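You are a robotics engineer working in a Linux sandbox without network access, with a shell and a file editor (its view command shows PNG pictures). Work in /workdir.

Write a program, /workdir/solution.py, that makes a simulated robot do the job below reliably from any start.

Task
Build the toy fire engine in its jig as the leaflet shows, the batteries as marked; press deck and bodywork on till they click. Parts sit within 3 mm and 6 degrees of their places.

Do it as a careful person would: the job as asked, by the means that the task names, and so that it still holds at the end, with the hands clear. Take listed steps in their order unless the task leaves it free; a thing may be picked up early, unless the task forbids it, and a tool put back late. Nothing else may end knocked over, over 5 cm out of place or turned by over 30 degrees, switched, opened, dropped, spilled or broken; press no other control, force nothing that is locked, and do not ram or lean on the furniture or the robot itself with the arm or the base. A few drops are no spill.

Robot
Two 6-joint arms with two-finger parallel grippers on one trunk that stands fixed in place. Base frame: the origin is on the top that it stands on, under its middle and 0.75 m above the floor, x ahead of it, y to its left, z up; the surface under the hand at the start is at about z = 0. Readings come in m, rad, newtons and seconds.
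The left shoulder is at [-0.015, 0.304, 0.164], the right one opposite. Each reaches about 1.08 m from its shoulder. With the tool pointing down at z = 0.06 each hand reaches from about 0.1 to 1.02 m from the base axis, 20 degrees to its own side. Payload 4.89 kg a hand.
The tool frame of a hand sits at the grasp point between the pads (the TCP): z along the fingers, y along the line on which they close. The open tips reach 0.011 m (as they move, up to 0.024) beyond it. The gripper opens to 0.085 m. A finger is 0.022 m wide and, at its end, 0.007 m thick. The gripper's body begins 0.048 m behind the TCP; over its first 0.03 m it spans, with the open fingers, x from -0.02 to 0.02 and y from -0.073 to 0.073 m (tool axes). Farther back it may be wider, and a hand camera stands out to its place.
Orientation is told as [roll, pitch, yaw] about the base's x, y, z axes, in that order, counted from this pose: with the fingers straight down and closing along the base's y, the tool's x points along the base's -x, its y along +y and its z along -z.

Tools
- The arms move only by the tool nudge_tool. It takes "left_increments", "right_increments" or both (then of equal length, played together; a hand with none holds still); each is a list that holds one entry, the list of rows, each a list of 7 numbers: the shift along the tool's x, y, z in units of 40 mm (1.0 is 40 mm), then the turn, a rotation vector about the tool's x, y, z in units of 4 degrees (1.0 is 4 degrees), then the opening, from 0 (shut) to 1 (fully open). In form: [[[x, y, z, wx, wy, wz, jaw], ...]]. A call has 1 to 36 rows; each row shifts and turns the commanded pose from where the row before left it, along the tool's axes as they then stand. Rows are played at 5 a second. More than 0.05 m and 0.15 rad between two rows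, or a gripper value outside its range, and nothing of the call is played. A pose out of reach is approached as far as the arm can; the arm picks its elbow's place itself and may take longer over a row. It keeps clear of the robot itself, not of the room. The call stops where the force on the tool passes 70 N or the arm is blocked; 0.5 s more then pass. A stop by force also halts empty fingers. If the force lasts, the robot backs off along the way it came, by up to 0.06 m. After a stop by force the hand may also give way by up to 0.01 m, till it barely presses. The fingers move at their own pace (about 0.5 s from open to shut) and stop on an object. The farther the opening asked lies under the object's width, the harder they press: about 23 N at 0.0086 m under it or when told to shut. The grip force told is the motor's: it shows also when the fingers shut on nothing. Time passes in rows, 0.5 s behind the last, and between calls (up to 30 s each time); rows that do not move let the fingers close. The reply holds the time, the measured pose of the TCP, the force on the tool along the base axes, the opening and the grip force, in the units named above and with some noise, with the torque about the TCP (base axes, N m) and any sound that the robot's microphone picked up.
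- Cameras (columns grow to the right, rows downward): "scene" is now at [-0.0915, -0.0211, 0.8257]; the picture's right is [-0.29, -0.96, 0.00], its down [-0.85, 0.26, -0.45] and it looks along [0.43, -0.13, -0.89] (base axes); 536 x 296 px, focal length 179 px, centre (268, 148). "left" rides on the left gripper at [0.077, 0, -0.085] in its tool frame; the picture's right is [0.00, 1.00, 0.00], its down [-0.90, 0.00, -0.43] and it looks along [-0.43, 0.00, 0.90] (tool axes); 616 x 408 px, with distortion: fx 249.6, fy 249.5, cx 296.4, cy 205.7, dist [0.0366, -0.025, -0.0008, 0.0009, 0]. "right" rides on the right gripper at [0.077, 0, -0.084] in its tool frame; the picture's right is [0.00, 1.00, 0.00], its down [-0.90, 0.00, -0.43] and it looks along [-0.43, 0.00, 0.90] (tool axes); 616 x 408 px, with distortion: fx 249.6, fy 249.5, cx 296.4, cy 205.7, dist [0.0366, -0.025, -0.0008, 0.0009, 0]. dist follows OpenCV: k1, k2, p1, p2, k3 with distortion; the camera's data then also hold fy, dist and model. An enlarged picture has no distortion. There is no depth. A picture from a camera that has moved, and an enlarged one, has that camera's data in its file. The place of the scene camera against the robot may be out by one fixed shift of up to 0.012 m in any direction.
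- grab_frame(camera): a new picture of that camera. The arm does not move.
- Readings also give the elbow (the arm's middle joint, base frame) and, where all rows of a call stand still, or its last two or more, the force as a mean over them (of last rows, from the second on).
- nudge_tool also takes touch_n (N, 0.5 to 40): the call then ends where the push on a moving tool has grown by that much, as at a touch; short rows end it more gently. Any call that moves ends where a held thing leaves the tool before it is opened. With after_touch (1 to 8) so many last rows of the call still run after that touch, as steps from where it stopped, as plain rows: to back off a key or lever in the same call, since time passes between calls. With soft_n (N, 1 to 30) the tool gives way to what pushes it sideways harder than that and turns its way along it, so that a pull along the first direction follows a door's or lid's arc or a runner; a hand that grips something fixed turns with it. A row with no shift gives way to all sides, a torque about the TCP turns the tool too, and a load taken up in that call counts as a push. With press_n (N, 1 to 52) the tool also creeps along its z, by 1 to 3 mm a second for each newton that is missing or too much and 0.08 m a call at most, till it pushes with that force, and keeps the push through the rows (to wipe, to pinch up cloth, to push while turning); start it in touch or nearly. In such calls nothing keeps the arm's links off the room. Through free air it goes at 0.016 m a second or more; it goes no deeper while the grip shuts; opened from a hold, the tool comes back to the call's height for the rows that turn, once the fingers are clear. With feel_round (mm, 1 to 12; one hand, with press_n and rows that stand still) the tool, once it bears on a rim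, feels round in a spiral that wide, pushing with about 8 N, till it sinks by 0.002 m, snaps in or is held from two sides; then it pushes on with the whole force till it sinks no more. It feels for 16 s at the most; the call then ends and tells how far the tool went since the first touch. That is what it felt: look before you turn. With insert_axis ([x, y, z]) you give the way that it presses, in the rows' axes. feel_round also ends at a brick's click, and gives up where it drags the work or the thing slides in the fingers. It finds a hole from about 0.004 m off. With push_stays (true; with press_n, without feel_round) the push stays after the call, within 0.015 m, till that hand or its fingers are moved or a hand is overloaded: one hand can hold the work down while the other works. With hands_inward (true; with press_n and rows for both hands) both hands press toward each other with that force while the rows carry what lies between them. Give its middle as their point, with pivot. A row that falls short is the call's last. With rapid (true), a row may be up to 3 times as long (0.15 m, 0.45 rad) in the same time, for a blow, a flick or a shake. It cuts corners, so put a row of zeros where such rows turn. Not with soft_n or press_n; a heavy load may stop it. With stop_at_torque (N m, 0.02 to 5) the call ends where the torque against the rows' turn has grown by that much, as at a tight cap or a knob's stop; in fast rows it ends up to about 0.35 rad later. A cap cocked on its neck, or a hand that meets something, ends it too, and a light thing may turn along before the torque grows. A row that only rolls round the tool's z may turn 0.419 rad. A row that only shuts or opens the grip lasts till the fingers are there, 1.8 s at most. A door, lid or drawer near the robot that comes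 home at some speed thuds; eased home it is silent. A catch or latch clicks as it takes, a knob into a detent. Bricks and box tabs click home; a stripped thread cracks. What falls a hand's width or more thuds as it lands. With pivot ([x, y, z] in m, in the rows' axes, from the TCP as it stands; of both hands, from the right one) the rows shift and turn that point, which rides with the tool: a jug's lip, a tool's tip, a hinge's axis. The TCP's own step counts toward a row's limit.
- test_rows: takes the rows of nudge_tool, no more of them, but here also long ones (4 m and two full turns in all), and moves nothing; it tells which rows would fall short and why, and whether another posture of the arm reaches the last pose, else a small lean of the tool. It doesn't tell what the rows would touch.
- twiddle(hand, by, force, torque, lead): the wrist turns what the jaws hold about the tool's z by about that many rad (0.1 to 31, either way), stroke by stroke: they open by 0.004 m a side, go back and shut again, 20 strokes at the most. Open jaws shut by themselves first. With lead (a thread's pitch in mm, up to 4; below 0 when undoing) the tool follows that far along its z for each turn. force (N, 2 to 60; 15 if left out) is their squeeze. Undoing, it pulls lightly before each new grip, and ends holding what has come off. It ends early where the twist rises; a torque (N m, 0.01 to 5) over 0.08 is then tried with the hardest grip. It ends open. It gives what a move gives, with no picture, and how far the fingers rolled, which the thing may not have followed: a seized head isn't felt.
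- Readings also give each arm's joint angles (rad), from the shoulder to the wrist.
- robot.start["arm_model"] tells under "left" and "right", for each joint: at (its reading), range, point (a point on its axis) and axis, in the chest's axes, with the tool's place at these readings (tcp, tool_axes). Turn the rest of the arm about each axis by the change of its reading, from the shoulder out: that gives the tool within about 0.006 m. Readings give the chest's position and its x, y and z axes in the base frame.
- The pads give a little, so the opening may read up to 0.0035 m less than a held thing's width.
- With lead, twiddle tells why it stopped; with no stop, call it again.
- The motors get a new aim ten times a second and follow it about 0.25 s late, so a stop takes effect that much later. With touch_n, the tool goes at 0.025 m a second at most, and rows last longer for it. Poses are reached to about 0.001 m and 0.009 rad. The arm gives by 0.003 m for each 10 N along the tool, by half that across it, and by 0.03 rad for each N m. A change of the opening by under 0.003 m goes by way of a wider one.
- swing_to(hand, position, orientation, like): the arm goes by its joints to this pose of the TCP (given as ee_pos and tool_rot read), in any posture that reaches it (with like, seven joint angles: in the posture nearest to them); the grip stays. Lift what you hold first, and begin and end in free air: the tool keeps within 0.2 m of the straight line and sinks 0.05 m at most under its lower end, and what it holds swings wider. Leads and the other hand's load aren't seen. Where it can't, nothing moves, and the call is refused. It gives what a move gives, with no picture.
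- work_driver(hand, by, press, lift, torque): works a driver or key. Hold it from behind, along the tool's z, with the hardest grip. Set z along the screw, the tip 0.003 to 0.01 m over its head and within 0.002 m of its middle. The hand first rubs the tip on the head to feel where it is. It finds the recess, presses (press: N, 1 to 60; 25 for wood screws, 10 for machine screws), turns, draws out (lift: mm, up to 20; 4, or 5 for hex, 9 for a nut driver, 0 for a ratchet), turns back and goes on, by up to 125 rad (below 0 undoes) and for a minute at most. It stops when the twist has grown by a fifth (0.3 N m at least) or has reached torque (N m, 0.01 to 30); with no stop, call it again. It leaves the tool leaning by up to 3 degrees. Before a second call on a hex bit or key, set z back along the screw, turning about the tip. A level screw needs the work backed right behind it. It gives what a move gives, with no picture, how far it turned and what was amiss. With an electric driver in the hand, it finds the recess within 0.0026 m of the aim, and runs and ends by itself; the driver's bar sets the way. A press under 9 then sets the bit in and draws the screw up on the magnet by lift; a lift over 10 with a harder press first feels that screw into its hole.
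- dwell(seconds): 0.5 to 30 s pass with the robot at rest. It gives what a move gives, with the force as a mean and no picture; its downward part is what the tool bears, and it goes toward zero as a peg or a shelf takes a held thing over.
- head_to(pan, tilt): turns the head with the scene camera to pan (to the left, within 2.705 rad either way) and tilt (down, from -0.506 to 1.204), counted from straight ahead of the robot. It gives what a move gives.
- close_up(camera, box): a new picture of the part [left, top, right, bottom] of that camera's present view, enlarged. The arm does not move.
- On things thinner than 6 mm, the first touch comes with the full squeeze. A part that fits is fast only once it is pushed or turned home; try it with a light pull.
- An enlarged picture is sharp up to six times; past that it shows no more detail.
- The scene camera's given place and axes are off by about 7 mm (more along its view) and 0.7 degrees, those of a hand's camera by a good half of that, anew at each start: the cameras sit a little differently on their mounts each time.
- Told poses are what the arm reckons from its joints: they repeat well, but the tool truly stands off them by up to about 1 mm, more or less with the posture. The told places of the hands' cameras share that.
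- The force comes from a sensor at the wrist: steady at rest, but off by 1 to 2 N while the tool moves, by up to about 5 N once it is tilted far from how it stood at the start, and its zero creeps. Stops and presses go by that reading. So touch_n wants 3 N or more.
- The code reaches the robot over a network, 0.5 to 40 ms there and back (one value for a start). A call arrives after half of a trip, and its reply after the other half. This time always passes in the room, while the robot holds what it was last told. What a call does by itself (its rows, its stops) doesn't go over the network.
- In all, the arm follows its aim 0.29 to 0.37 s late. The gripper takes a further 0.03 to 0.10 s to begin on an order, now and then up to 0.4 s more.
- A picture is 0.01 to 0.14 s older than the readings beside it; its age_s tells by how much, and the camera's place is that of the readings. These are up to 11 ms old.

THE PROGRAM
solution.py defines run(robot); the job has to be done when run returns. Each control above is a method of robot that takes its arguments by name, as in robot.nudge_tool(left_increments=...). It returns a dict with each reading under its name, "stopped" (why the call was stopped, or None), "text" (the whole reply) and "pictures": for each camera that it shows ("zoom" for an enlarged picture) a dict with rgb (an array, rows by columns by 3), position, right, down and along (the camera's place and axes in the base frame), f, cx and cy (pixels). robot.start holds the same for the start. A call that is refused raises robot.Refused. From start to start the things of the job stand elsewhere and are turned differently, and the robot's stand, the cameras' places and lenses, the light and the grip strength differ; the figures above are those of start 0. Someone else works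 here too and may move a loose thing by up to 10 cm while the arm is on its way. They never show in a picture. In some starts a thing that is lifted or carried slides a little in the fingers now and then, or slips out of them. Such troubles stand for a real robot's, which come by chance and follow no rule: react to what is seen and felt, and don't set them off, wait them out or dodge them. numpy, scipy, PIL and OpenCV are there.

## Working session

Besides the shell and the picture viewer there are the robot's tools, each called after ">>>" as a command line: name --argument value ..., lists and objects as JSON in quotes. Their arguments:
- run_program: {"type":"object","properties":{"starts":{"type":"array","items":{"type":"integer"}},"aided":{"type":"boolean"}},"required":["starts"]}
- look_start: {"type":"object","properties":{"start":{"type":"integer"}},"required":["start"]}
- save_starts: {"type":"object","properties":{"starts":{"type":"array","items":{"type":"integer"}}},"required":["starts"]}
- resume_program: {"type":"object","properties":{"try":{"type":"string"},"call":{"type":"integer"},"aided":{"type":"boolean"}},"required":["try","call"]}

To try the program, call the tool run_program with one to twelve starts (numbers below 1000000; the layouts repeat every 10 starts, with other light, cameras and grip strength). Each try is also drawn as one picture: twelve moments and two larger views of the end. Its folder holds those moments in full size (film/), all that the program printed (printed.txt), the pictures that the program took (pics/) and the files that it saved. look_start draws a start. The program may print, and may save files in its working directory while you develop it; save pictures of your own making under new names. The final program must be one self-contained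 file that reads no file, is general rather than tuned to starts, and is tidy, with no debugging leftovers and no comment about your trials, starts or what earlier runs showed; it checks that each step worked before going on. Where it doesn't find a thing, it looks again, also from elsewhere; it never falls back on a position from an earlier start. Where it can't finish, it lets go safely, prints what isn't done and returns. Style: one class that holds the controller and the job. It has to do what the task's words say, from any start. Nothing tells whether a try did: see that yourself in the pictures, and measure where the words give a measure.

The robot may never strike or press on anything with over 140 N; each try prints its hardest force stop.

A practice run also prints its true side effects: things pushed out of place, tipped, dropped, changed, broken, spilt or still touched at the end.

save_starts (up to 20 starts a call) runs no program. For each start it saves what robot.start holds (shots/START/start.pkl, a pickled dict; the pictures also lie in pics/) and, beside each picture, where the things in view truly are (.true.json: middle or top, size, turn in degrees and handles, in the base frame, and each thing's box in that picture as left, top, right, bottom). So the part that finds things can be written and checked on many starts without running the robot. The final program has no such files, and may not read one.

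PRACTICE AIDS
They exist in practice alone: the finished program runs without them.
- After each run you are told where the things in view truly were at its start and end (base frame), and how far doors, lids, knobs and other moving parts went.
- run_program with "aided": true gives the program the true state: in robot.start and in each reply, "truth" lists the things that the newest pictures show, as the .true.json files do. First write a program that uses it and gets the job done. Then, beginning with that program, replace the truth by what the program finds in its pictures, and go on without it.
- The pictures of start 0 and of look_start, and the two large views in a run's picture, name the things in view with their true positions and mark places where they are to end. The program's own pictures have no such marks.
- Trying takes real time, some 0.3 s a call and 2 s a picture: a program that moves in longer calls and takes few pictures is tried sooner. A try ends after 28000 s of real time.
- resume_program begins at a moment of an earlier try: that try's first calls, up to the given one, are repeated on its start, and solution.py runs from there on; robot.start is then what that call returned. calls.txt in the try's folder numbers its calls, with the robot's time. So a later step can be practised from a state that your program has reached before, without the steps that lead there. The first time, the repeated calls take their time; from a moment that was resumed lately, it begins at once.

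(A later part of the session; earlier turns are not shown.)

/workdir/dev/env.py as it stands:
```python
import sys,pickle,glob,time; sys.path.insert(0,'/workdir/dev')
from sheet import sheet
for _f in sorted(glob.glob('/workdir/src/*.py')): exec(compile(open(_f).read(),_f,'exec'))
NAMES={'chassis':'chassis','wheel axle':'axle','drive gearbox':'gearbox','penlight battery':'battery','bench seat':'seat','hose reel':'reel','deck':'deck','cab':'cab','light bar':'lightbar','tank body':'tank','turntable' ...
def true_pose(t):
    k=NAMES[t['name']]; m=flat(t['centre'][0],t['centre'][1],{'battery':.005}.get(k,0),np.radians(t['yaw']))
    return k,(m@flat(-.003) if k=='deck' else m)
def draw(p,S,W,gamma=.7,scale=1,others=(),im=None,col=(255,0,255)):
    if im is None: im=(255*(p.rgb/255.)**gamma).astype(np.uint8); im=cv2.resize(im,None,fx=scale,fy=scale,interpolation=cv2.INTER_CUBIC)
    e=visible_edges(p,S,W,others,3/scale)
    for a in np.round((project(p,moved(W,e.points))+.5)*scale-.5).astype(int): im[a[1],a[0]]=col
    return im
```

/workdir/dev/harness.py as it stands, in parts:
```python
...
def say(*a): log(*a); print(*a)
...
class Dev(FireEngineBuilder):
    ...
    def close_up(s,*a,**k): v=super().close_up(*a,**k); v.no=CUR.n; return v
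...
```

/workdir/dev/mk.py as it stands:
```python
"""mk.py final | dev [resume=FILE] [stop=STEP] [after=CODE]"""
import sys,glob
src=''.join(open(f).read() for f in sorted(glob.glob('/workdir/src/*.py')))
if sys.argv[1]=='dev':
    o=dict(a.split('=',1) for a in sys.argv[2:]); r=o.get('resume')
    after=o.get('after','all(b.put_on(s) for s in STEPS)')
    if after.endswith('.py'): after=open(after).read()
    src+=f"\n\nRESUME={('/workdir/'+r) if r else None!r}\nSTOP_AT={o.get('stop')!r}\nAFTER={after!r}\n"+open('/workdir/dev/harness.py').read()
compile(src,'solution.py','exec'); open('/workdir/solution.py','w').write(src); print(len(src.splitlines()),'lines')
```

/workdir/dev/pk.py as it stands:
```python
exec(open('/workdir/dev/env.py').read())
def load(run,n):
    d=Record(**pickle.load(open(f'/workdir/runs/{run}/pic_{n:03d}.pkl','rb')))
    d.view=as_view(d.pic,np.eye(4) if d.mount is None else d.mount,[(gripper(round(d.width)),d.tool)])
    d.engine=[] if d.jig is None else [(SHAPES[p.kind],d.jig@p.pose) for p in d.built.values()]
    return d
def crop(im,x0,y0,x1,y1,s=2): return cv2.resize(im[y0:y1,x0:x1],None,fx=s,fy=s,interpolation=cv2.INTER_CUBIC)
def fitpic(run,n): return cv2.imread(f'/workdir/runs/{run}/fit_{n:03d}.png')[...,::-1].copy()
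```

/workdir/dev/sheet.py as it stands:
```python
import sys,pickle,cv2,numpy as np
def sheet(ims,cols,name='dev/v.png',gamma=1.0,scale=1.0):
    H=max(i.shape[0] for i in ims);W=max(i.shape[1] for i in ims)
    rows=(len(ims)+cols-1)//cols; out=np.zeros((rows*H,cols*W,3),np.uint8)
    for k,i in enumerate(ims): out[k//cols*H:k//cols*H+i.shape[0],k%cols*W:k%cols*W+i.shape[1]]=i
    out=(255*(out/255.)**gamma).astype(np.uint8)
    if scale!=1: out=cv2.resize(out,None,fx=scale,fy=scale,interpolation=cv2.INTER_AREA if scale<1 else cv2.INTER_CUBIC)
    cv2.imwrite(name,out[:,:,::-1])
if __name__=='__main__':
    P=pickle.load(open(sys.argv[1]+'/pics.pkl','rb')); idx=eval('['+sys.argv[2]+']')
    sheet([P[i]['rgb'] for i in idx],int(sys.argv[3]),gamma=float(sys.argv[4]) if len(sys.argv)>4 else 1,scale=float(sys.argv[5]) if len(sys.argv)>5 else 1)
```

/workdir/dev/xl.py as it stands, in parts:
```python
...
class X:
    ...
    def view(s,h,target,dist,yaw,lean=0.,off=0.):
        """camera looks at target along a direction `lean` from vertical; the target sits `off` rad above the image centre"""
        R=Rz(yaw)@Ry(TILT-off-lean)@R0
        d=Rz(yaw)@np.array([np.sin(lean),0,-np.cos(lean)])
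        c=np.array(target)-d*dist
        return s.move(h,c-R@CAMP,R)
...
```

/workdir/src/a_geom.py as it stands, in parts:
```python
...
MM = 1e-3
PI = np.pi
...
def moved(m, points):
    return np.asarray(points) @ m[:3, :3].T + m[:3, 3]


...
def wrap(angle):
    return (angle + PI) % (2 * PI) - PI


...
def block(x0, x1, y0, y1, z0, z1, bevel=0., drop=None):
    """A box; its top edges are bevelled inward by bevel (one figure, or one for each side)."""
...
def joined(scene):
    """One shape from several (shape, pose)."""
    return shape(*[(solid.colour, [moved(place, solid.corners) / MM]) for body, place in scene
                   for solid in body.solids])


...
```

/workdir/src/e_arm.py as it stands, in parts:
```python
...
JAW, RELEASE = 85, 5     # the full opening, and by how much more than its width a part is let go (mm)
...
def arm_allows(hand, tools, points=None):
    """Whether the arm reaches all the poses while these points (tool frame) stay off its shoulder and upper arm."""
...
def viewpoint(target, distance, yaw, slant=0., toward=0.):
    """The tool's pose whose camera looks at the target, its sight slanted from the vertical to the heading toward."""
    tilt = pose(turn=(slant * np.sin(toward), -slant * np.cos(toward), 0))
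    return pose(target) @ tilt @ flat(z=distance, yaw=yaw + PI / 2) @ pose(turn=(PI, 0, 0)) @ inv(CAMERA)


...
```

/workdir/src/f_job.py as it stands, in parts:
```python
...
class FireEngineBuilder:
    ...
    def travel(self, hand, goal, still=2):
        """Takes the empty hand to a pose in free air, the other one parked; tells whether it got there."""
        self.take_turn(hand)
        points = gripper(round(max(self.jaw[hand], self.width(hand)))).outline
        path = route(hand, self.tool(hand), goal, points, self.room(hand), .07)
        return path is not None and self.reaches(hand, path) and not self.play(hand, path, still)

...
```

View /workdir/dev/v.png

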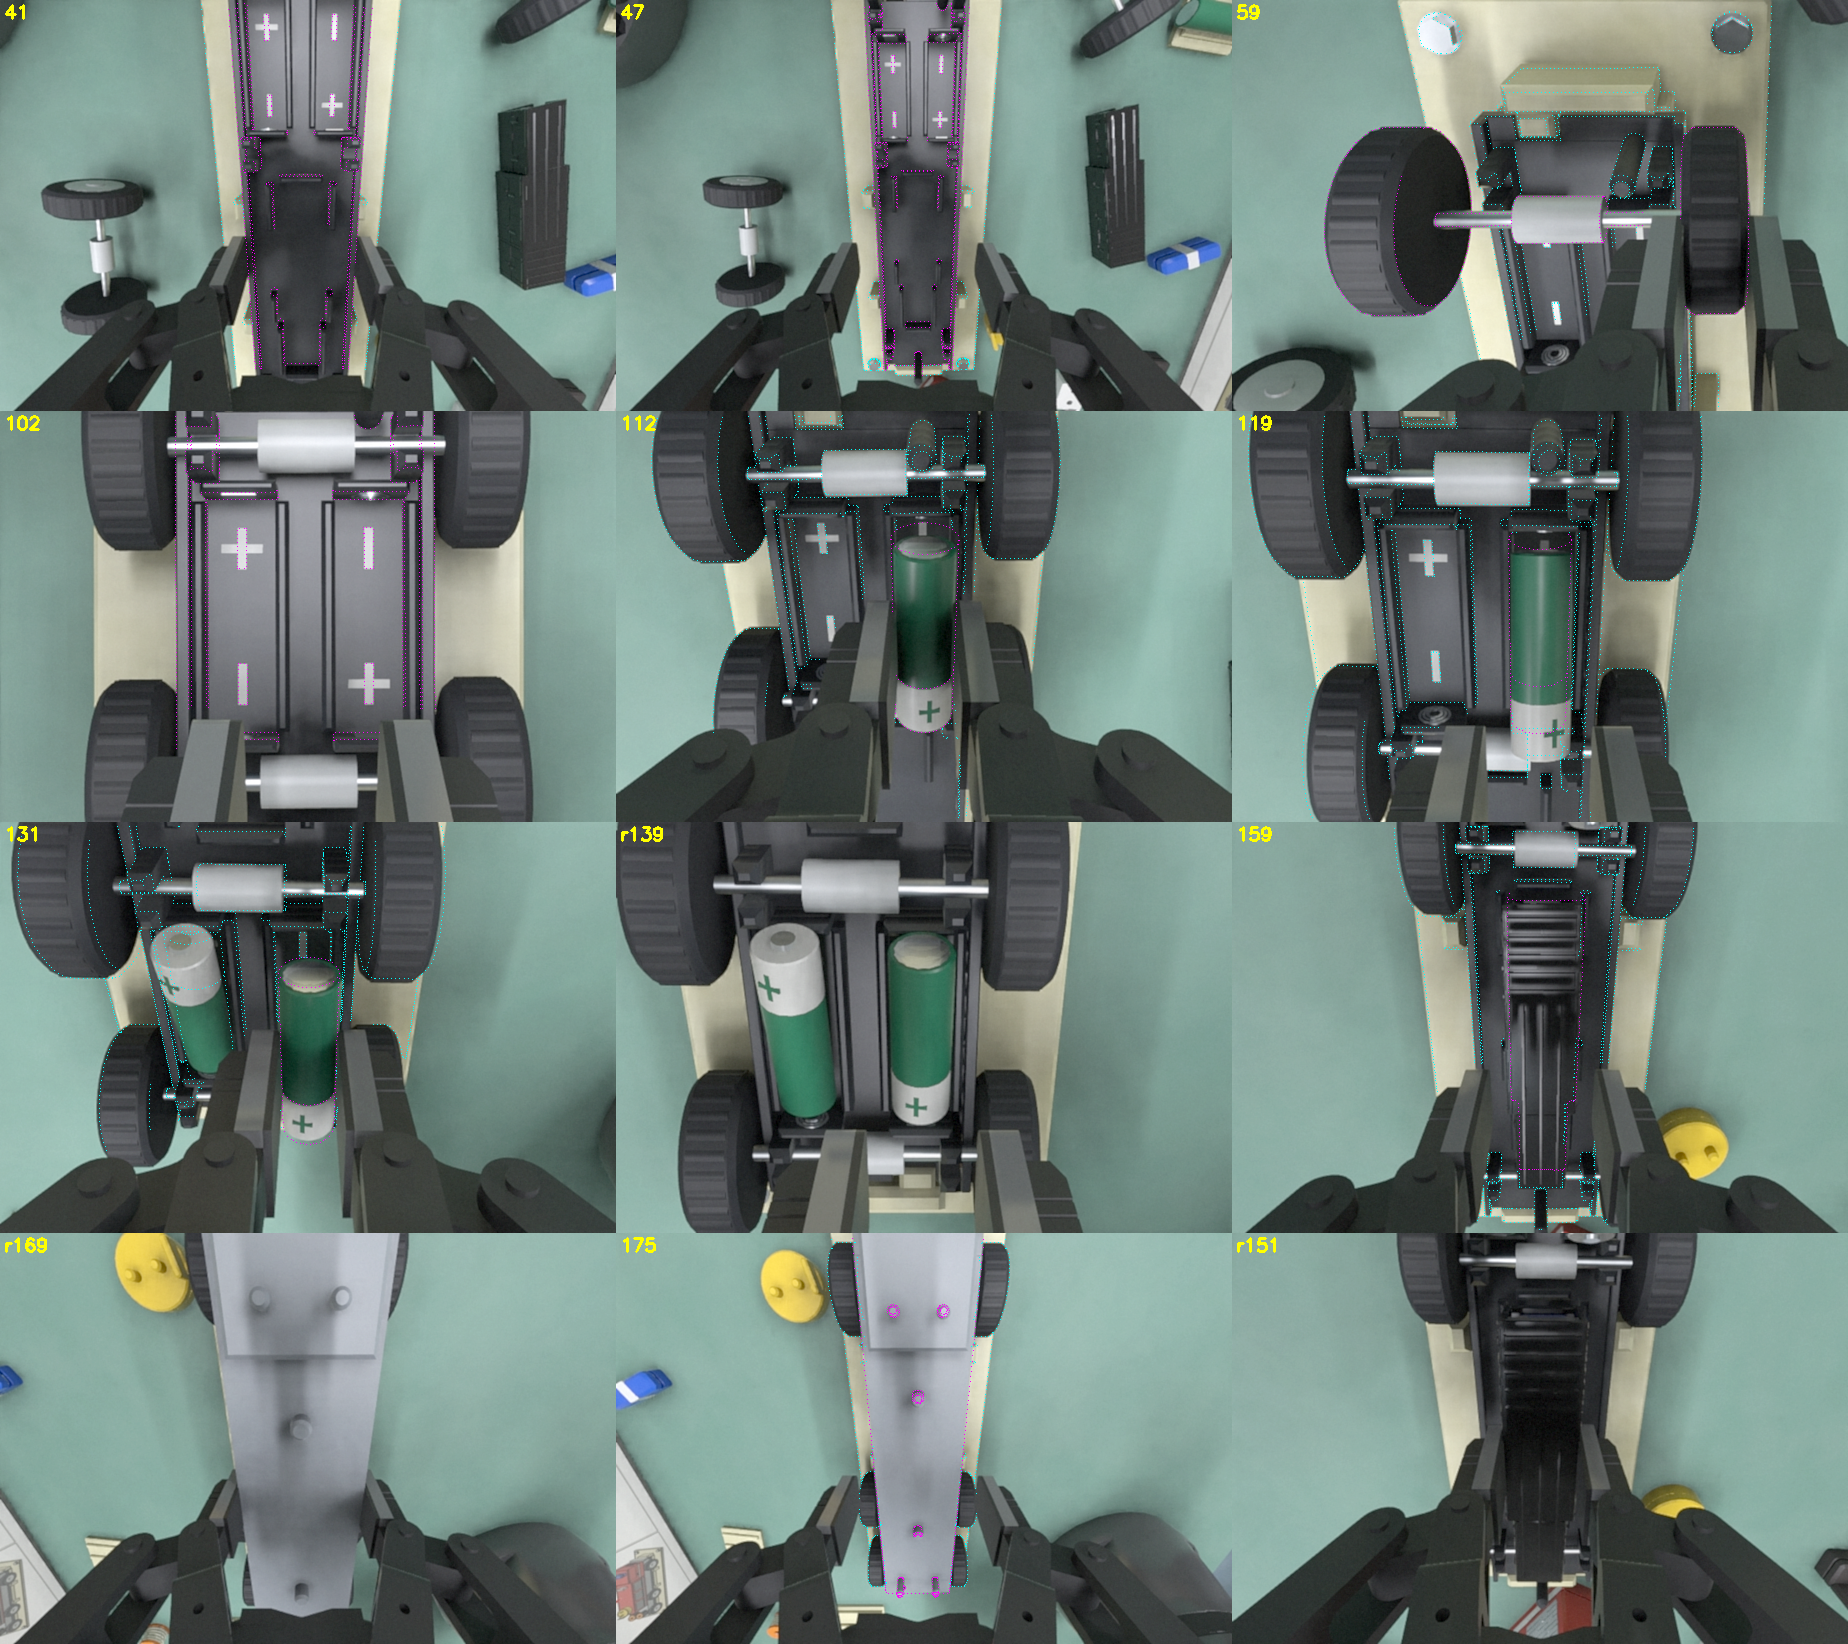

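```bash
cd /workdir && python - <<'E'
p='dev/env.py'; s=open(p).read()
s=s.replace("for _f in sorted(glob.glob('/workdir/src/*.py')): exec(compile(open(_f).read(),_f,'exec'))","_src=''.join(open(_f).read() for _f in sorted(glob.glob('/workdir/src/*.py'))); open('/workdir/dev/_all.py','w').write(_src); exec(compile(_src,'/workdir/dev/_all.py','exec'))")
open(p,'w').write(s)
E
python - <<'E' && echo OK
exec(open('/workdir/dev/pk.py').read())
R='009_start2'
sheet([crop(fitpic(R,n),150,60,430,340,1.8) for n in (105,112,131,139)]+[crop(fitpic(R,151),160,40,460,340,1.68),(255*(load('009_start4',4).view.rgb/255.)**.7).astype(np.uint8)[:,50:554]],3)
for n in (112,119,131,139,151,159):
    print(n,[(t['name'][:8],t['centre'],t['size'],t['yaw']) for t in load(R,n).truth if t['name'] in('penlight battery','drive gearbox','chassis')])
E
```

```text
112 [('chassis', [0.274, -0.579, 0.037], [0.26, 0.056, 0.03], -90.0), ('drive ge', [0.419, -0.566, 0.011], [0.114, 0.026, 0.021], 105.0), ('penlight', [0.289, -0.502, 0.053], [0.05, 0.014, 0.014], -91.0), ('penlight', [0.461, -0.461, 0.012], [0.05, 0.014, 0.014], -8.0)]
119 [('chassis', [0.276, -0.581, 0.037], [0.26, 0.056, 0.03], -90.0), ('drive ge', [0.419, -0.566, 0.011], [0.114, 0.026, 0.021], 105.0), ('penlight', [0.289, -0.508, 0.04], [0.05, 0.014, 0.014], -90.0), ('penlight', [0.461, -0.461, 0.012], [0.05, 0.014, 0.014], -8.0)]
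131 [('chassis', [0.276, -0.581, 0.037], [0.26, 0.056, 0.03], -90.0), ('drive ge', [0.419, -0.566, 0.011], [0.114, 0.026, 0.021], 105.0), ('penlight', [0.289, -0.508, 0.04], [0.05, 0.014, 0.014], -90.0), ('penlight', [0.26, -0.503, 0.054], [0.05, 0.014, 0.014], 89.0)]
139 [('chassis', [0.276, -0.581, 0.037], [0.26, 0.056, 0.03], -90.0), ('drive ge', [0.419, -0.566, 0.011], [0.114, 0.026, 0.021], 105.0), ('penlight', [0.29, -0.508, 0.04], [0.05, 0.014, 0.014], -90.0), ('penlight', [0.262, -0.505, 0.039], [0.05, 0.014, 0.014], 89.0)]
151 [('chassis', [0.276, -0.581, 0.037], [0.26, 0.056, 0.03], -90.0), ('drive ge', [0.275, -0.609, 0.052], [0.114, 0.026, 0.021], -91.0), ('penlight', [0.29, -0.508, 0.04], [0.05, 0.014, 0.014], -90.0), ('penlight', [0.262, -0.505, 0.039], [0.05, 0.014, 0.014], 89.0)]
159 [('chassis', [0.276, -0.581, 0.037], [0.26, 0.056, 0.03], -90.0), ('drive ge', [0.275, -0.612, 0.041], [0.114, 0.026, 0.021], -90.0), ('penlight', [0.29, -0.508, 0.04], [0.05, 0.014, 0.014], -90.0), ('penlight', [0.262, -0.505, 0.039], [0.05, 0.014, 0.014], 89.0)]
OK
```

View /workdir/dev/v.png

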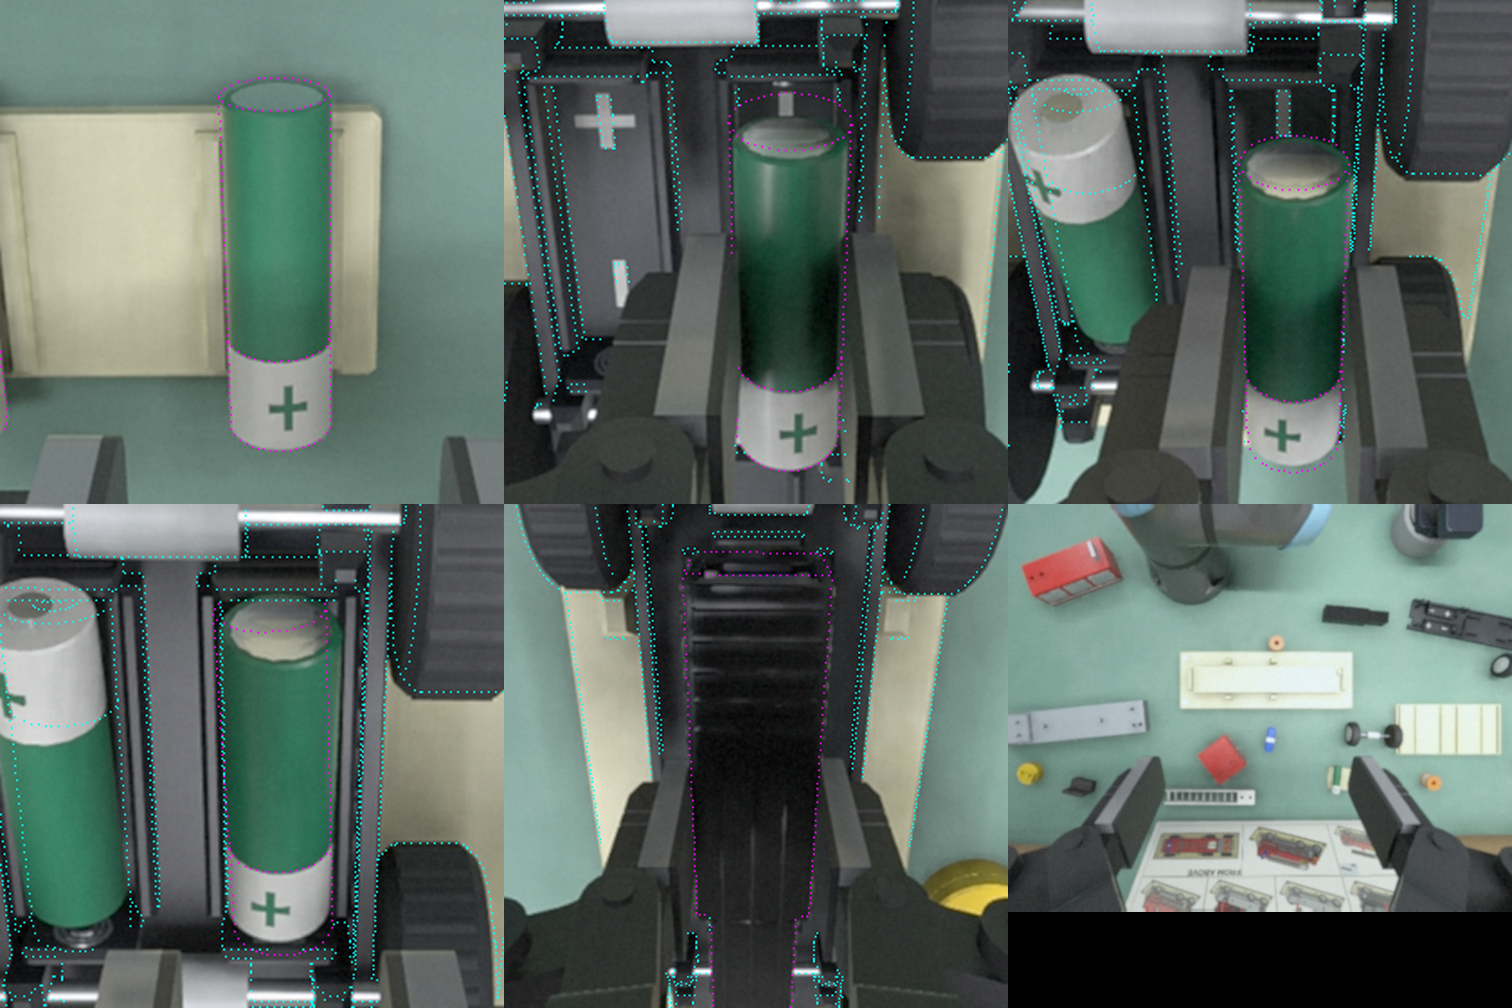

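```bash
cd /workdir && cat dev/mfit.py; python - <<'E'
import json,glob
T={}
for f in glob.glob('shots/*/pics/*.true.json'):
    d=json.load(open(f)); d=d if isinstance(d,list) else d.get('things',d)
    for t in d: T.setdefault(t['name'],set()).add((tuple(t['size']),t['centre'][2]))
for k,v in T.items(): print(k,sorted(v)[:4])
print(t)
E
```

```text
"""offline shape measurement"""
import sys,pickle; sys.path.insert(0,'/workdir/dev')
from sheet import sheet
exec(open('/workdir/src/a_geom.py').read())
MAT=(105,150,122)
CREAM,GREY,DARK,BLACK,RED,YELLOW,ORANGE,BLUE,WHITE,GREEN,STEEL=(240,232,175),(150,152,158),(85,83,84),(38,38,38),(195,38,38),(230,195,45),(225,115,45),(35,70,200),(222,222,216),(28,125,82),(150,150,150)
exec(open('/workdir/src/c_vision.py').read())
def told(p):
    M=np.eye(4); A=np.array([p['right'],p['down'],p['along']]).T
    u,_,v=np.linalg.svd(A); M[:3,:3]=u@v; M[:3,3]=p['position']; return M
def load(run):
    P=pickle.load(open(f'/workdir/runs/{run}/pics.pkl','rb'))
    for p in P: p['centre']=np.array([p['cx'],p['cy']])-.5; p['told']=told(p)
    return P
def P6(v): return pose(v[:3],v[3:6])
def sfit(x0,views,build,Mof,sig,ranges,nshape,verbose=True,prior=None):
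    """Mof(x,view)->(camera,place)"""
    x=np.array(x0,float); sig=np.array(sig,float); x0=x.copy() if prior is None else prior
    cor=lambda x:np.concatenate([s for c,g in build(x) for s in g])*MM
    for R in ranges:
        S=shape(*build(x)); eps=np.where(np.arange(len(x))<nshape,1e-2,1e-5); I=np.eye(len(x))
        Vs=[cor(x+eps[k]*I[k]) for k in range(nshape)]
        JJ,rr,ww,vi=[],[],[],[]
        for iv,p in enumerate(views):
            C,W=Mof(x,p); M=inv(C)@W; e=visible_edges(p,C,S,W)
            if not len(e['edge']): continue
            off,c=edge_offsets(p,e,R); J=[]; u=e['along'][:,None]; E=S['edges'][e['edge']]
            for k in range(len(x)):
                if k<nshape: Q=moved(M,Vs[k][E[:,0]]*(1-u)+Vs[k][E[:,1]]*u)
                else: C2,W2=Mof(x+eps[k]*I[k],p); Q=moved(inv(C2)@W2,e['points'])
                J.append(((project(p,Q)-e['pixels'])*e['across']).sum(1)/eps[k])
            JJ.append(np.array(J).T); rr.append(off); ww.append(e['weight']*c); vi+=[iv]*len(off)
        J,r,w=np.concatenate(JJ),np.concatenate(rr),np.concatenate(ww); dx=np.zeros(len(x))
        for it in range(6):
            k=w/(1+((r-J@dx)/(R*.5))**2)**2
            H=J.T@(J*k[:,None])+np.diag(1/sig**2); dx=np.linalg.solve(H,J.T@(k*r)-(x-x0)/sig**2)
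        x+=dx
    res=r-J@dx; vi=np.array(vi)
    if verbose: print('med|res|',[round(float(np.median(np.abs(res[(vi==i)&(w>0)]))),2) for i in np.unique(vi)])
    return x
def draw(p,S,C,W,gamma=.7,scale=1,others=()):
    im=(255*(p['rgb']/255.)**gamma).astype(np.uint8); im=cv2.resize(im,None,fx=scale,fy=scale,interpolation=cv2.INTER_CUBIC)
    e=visible_edges(p,C,S,W,others,3/scale)
    for a in np.round((e['pixels']+.5)*scale-.5).astype(int): im[a[1],a[0]]=(255,0,255)
    return im
def ortho(p,M,z,x0,x1,y0,y1,k,gamma=.7,tick=10,plane='z'):
    X,Y=np.meshgrid(x0+(np.arange(int((x1-x0)*k))+.5)/k,y1-(np.arange(int((y1-y0)*k))+.5)/k)
    Z=np.full_like(X,z); P=np.stack({'z':[X,Y,Z],'y':[X,Z,Y],'x':[Z,X,Y]}[plane],-1)
    q=project(p,moved(M,P*MM)).astype(np.float32)
    im=cv2.remap((255*(p['rgb']/255.)**gamma).astype(np.uint8),q[...,0],q[...,1],cv2.INTER_CUBIC)
    ov=im.copy()
    for x in range(int(np.ceil(x0/tick))*tick,int(x1),tick):
        cv2.line(ov,(int((x-x0)*k),0),(int((x-x0)*k),im.shape[0]),(0,0,255),1); cv2.putText(im,str(x),(int((x-x0)*k)+1,10),0,.35,(255,255,0))
    for y in range(int(np.ceil(y0/tick))*tick,int(y1),tick):
        cv2.line(ov,(0,int((y1-y)*k)),(im.shape[1],int((y1-y)*k)),(0,0,255),1); cv2.putText(im,str(y),(0,int((y1-y)*k)-1),0,.35,(255,255,0))
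    return cv2.addWeighted(im,.8,ov,.2,0)
chassis [((0.26, 0.056, 0.03), 0.015)]
wheel axle [((0.043, 0.086, 0.043), 0.022), ((0.043, 0.086, 0.043), 0.024)]
drive gearbox [((0.114, 0.026, 0.021), 0.011)]
penlight battery [((0.05, 0.014, 0.014), 0.012)]
bench seat [((0.022, 0.04, 0.033), 0.017)]
hose reel [((0.026, 0.026, 0.02), 0.01)]
deck [((0.266, 0.056, 0.035), 0.018)]
cab [((0.062, 0.056, 0.058), 0.029)]
light bar [((0.014, 0.044, 0.015), 0.008)]
tank body [((0.142, 0.056, 0.058), 0.029)]
turntable [((0.038, 0.038, 0.024), 0.012)]
ladder [((0.164, 0.026, 0.012), 0.006)]
leaflet [((0.42, 0.193, 0.265), 0.133)]
carton of wheels [((0.21, 0.16, 0.15), 0.075)]
motor cap [((0.031, 0.031, 0.016), 0.008)]
carton of ladders [((0.24, 0.14, 0.11), 0.055)]
carton of shafts [((0.17, 0.13, 0.09), 0.045)]
battery rest [((0.074, 0.04, 0.008), 0.004)]
{'name': 'ladder', 'centre': [0.113, -0.272, 0.006], 'size': [0.164, 0.026, 0.012], 'yaw': 112.0, 'tilt': 0, 'foot_top_z': [0.0, 0.012]}
```

```bash
cd /workdir && cat > dev/photo.py <<'E'
def photos(b,hand,boxes,dist=.22,ways=None):
    b.jaw[hand]=JAW
    for box in boxes:
        P=moved(b.jig,block(*box)*MM); c=P.mean(0); n=0
        for slant,toward in ways or [(0,0),(.75,PI),(.75,PI/2),(.75,-PI/2),(.55,0),(.7,2.3),(.7,-2.3)]:
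            for yaw in (toward+PI,toward,toward+PI/2,toward-PI/2):
                g=viewpoint(c,dist,wrap(yaw),slant,toward)
                if arm_allows(hand,[g]) and b.travel(hand,g,3): b.close_up(hand,P,5*MM); n+=1; break
        say('box',box,n)
globals()['photos']=photos
E
cat dev/photo.py > dev/e1.py; echo "photos(b,'right',[(-160,160,-52,52,0,30)],.28); photos(b,'right',[(-160,-20,-52,52,0,50)],.2);photos(b,'right',[(-35,140,-45,45,0,50)],.21)" >> dev/e1.py
python dev/mk.py dev resume=runs/009_start2/state_099.pkl after=dev/e1.py
```

```text
1442 lines
```

>>> resume_program --try "009_start2" --call 99 --aided true

```text
start 2: the program ran to its end; ended at 263 s after 60 calls; force stops 0; side effects: none; picture: runs/010_start2/film.png
truly, at the start (base frame, m): chassis middle [0.112, -0.178, 0.015], turned 42.0 degrees; wheel axle middle [0.372, -0.437, 0.022], turned -143.0 degrees; wheel axle middle [0.153, -0.598, 0.022], turned 172.0 degrees; wheel axle middle [0.486, -0.217, 0.022], turned -164.0 degrees; drive gearbox middle [0.419, -0.566, 0.011], turned 105.0 degrees; penlight battery middle [0.468, -0.415, 0.012], turned -8.0 degrees; penlight battery middle [0.462, -0.461, 0.012], turned -8.0 degrees; hose reel middle [0.454, -0.314, 0.01], turned -12.0 degrees; hose reel middle [0.487, -0.838, 0.01], turned 109.0 degrees; deck middle [0.107, -0.958, 0.018], turned 85.0 degrees; cab middle [0.352, -0.983, 0.029], turned -103.0 degrees; light bar middle [0.489, -0.621, 0.008], turned 113.0 degrees; tank body middle [0.274, -0.823, 0.029], turned -123.0 degrees; turntable middle [0.353, -0.685, 0.012], turned 16.0 degrees; ladder middle [0.414, -0.833, 0.006], turned -97.0 degrees; carton of shafts middle [0.655, 0.06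, 0.045], turned -93.0 degrees
truly, at the end (base frame, m): chassis middle [0.274, -0.579, 0.037], turned -90.0 degrees; wheel axle middle [0.275, -0.537, 0.034], turned 90.0 degrees; wheel axle middle [0.275, -0.679, 0.034], turned 90.0 degrees; wheel axle middle [0.274, -0.466, 0.034], turned 90.0 degrees; drive gearbox middle [0.419, -0.566, 0.011], turned 105.0 degrees; penlight battery middle [0.468, -0.415, 0.012], turned -8.0 degrees; penlight battery middle [0.462, -0.461, 0.012], turned -8.0 degrees; bench seat middle [0.483, -0.734, 0.017], turned 84.0 degrees; hose reel middle [0.454, -0.314, 0.01], turned -12.0 degrees; hose reel middle [0.487, -0.838, 0.01], turned 109.0 degrees; deck middle [0.107, -0.958, 0.018], turned 85.0 degrees; cab middle [0.352, -0.983, 0.029], turned -103.0 degrees; light bar middle [0.489, -0.621, 0.008], turned 113.0 degrees; tank body middle [0.274, -0.823, 0.029], turned -123.0 degrees; turntable middle [0.353, -0.685, 0.012], turned 16.0 degrees; ladder middle [0.414, -0.833, 0.006], turned -97.0 degrees
box (-160, 160, -52, 52, 0, 30) 7
box (-160, -20, -52, 52, 0, 50) 6
box (-35, 140, -45, 45, 0, 50) 7
calls 159 t 263.1 wall 81
```

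```bash
cd /workdir && N=$(ls runs/010_start2/pic_*.pkl | sed 's/.*pic_//;s/.pkl//' | sed 's/^0*//' | tr '\n' ' '); echo $N; python - <<'E'
exec(open('/workdir/dev/pk.py').read())
ns=[int(f[-7:-4]) for f in sorted(glob.glob('/workdir/runs/010_start2/pic_*.pkl'))]
ims=[]
for n in [ns[i] for i in (1,2,3,4,7,8,9,10,11,13,14,16)]:
    d=load('010_start2',n); im=draw(d.view,joined(d.engine),np.eye(4),.6,col=(255,0,255)); cv2.putText(im,str(n),(4,18),0,.6,(255,255,0),2); ims.append(im)
sheet(ims,3)
E
```

```text
102 105 108 111 114 117 120 123 126 129 132 135 138 141 144 147 150 153 156 159
```

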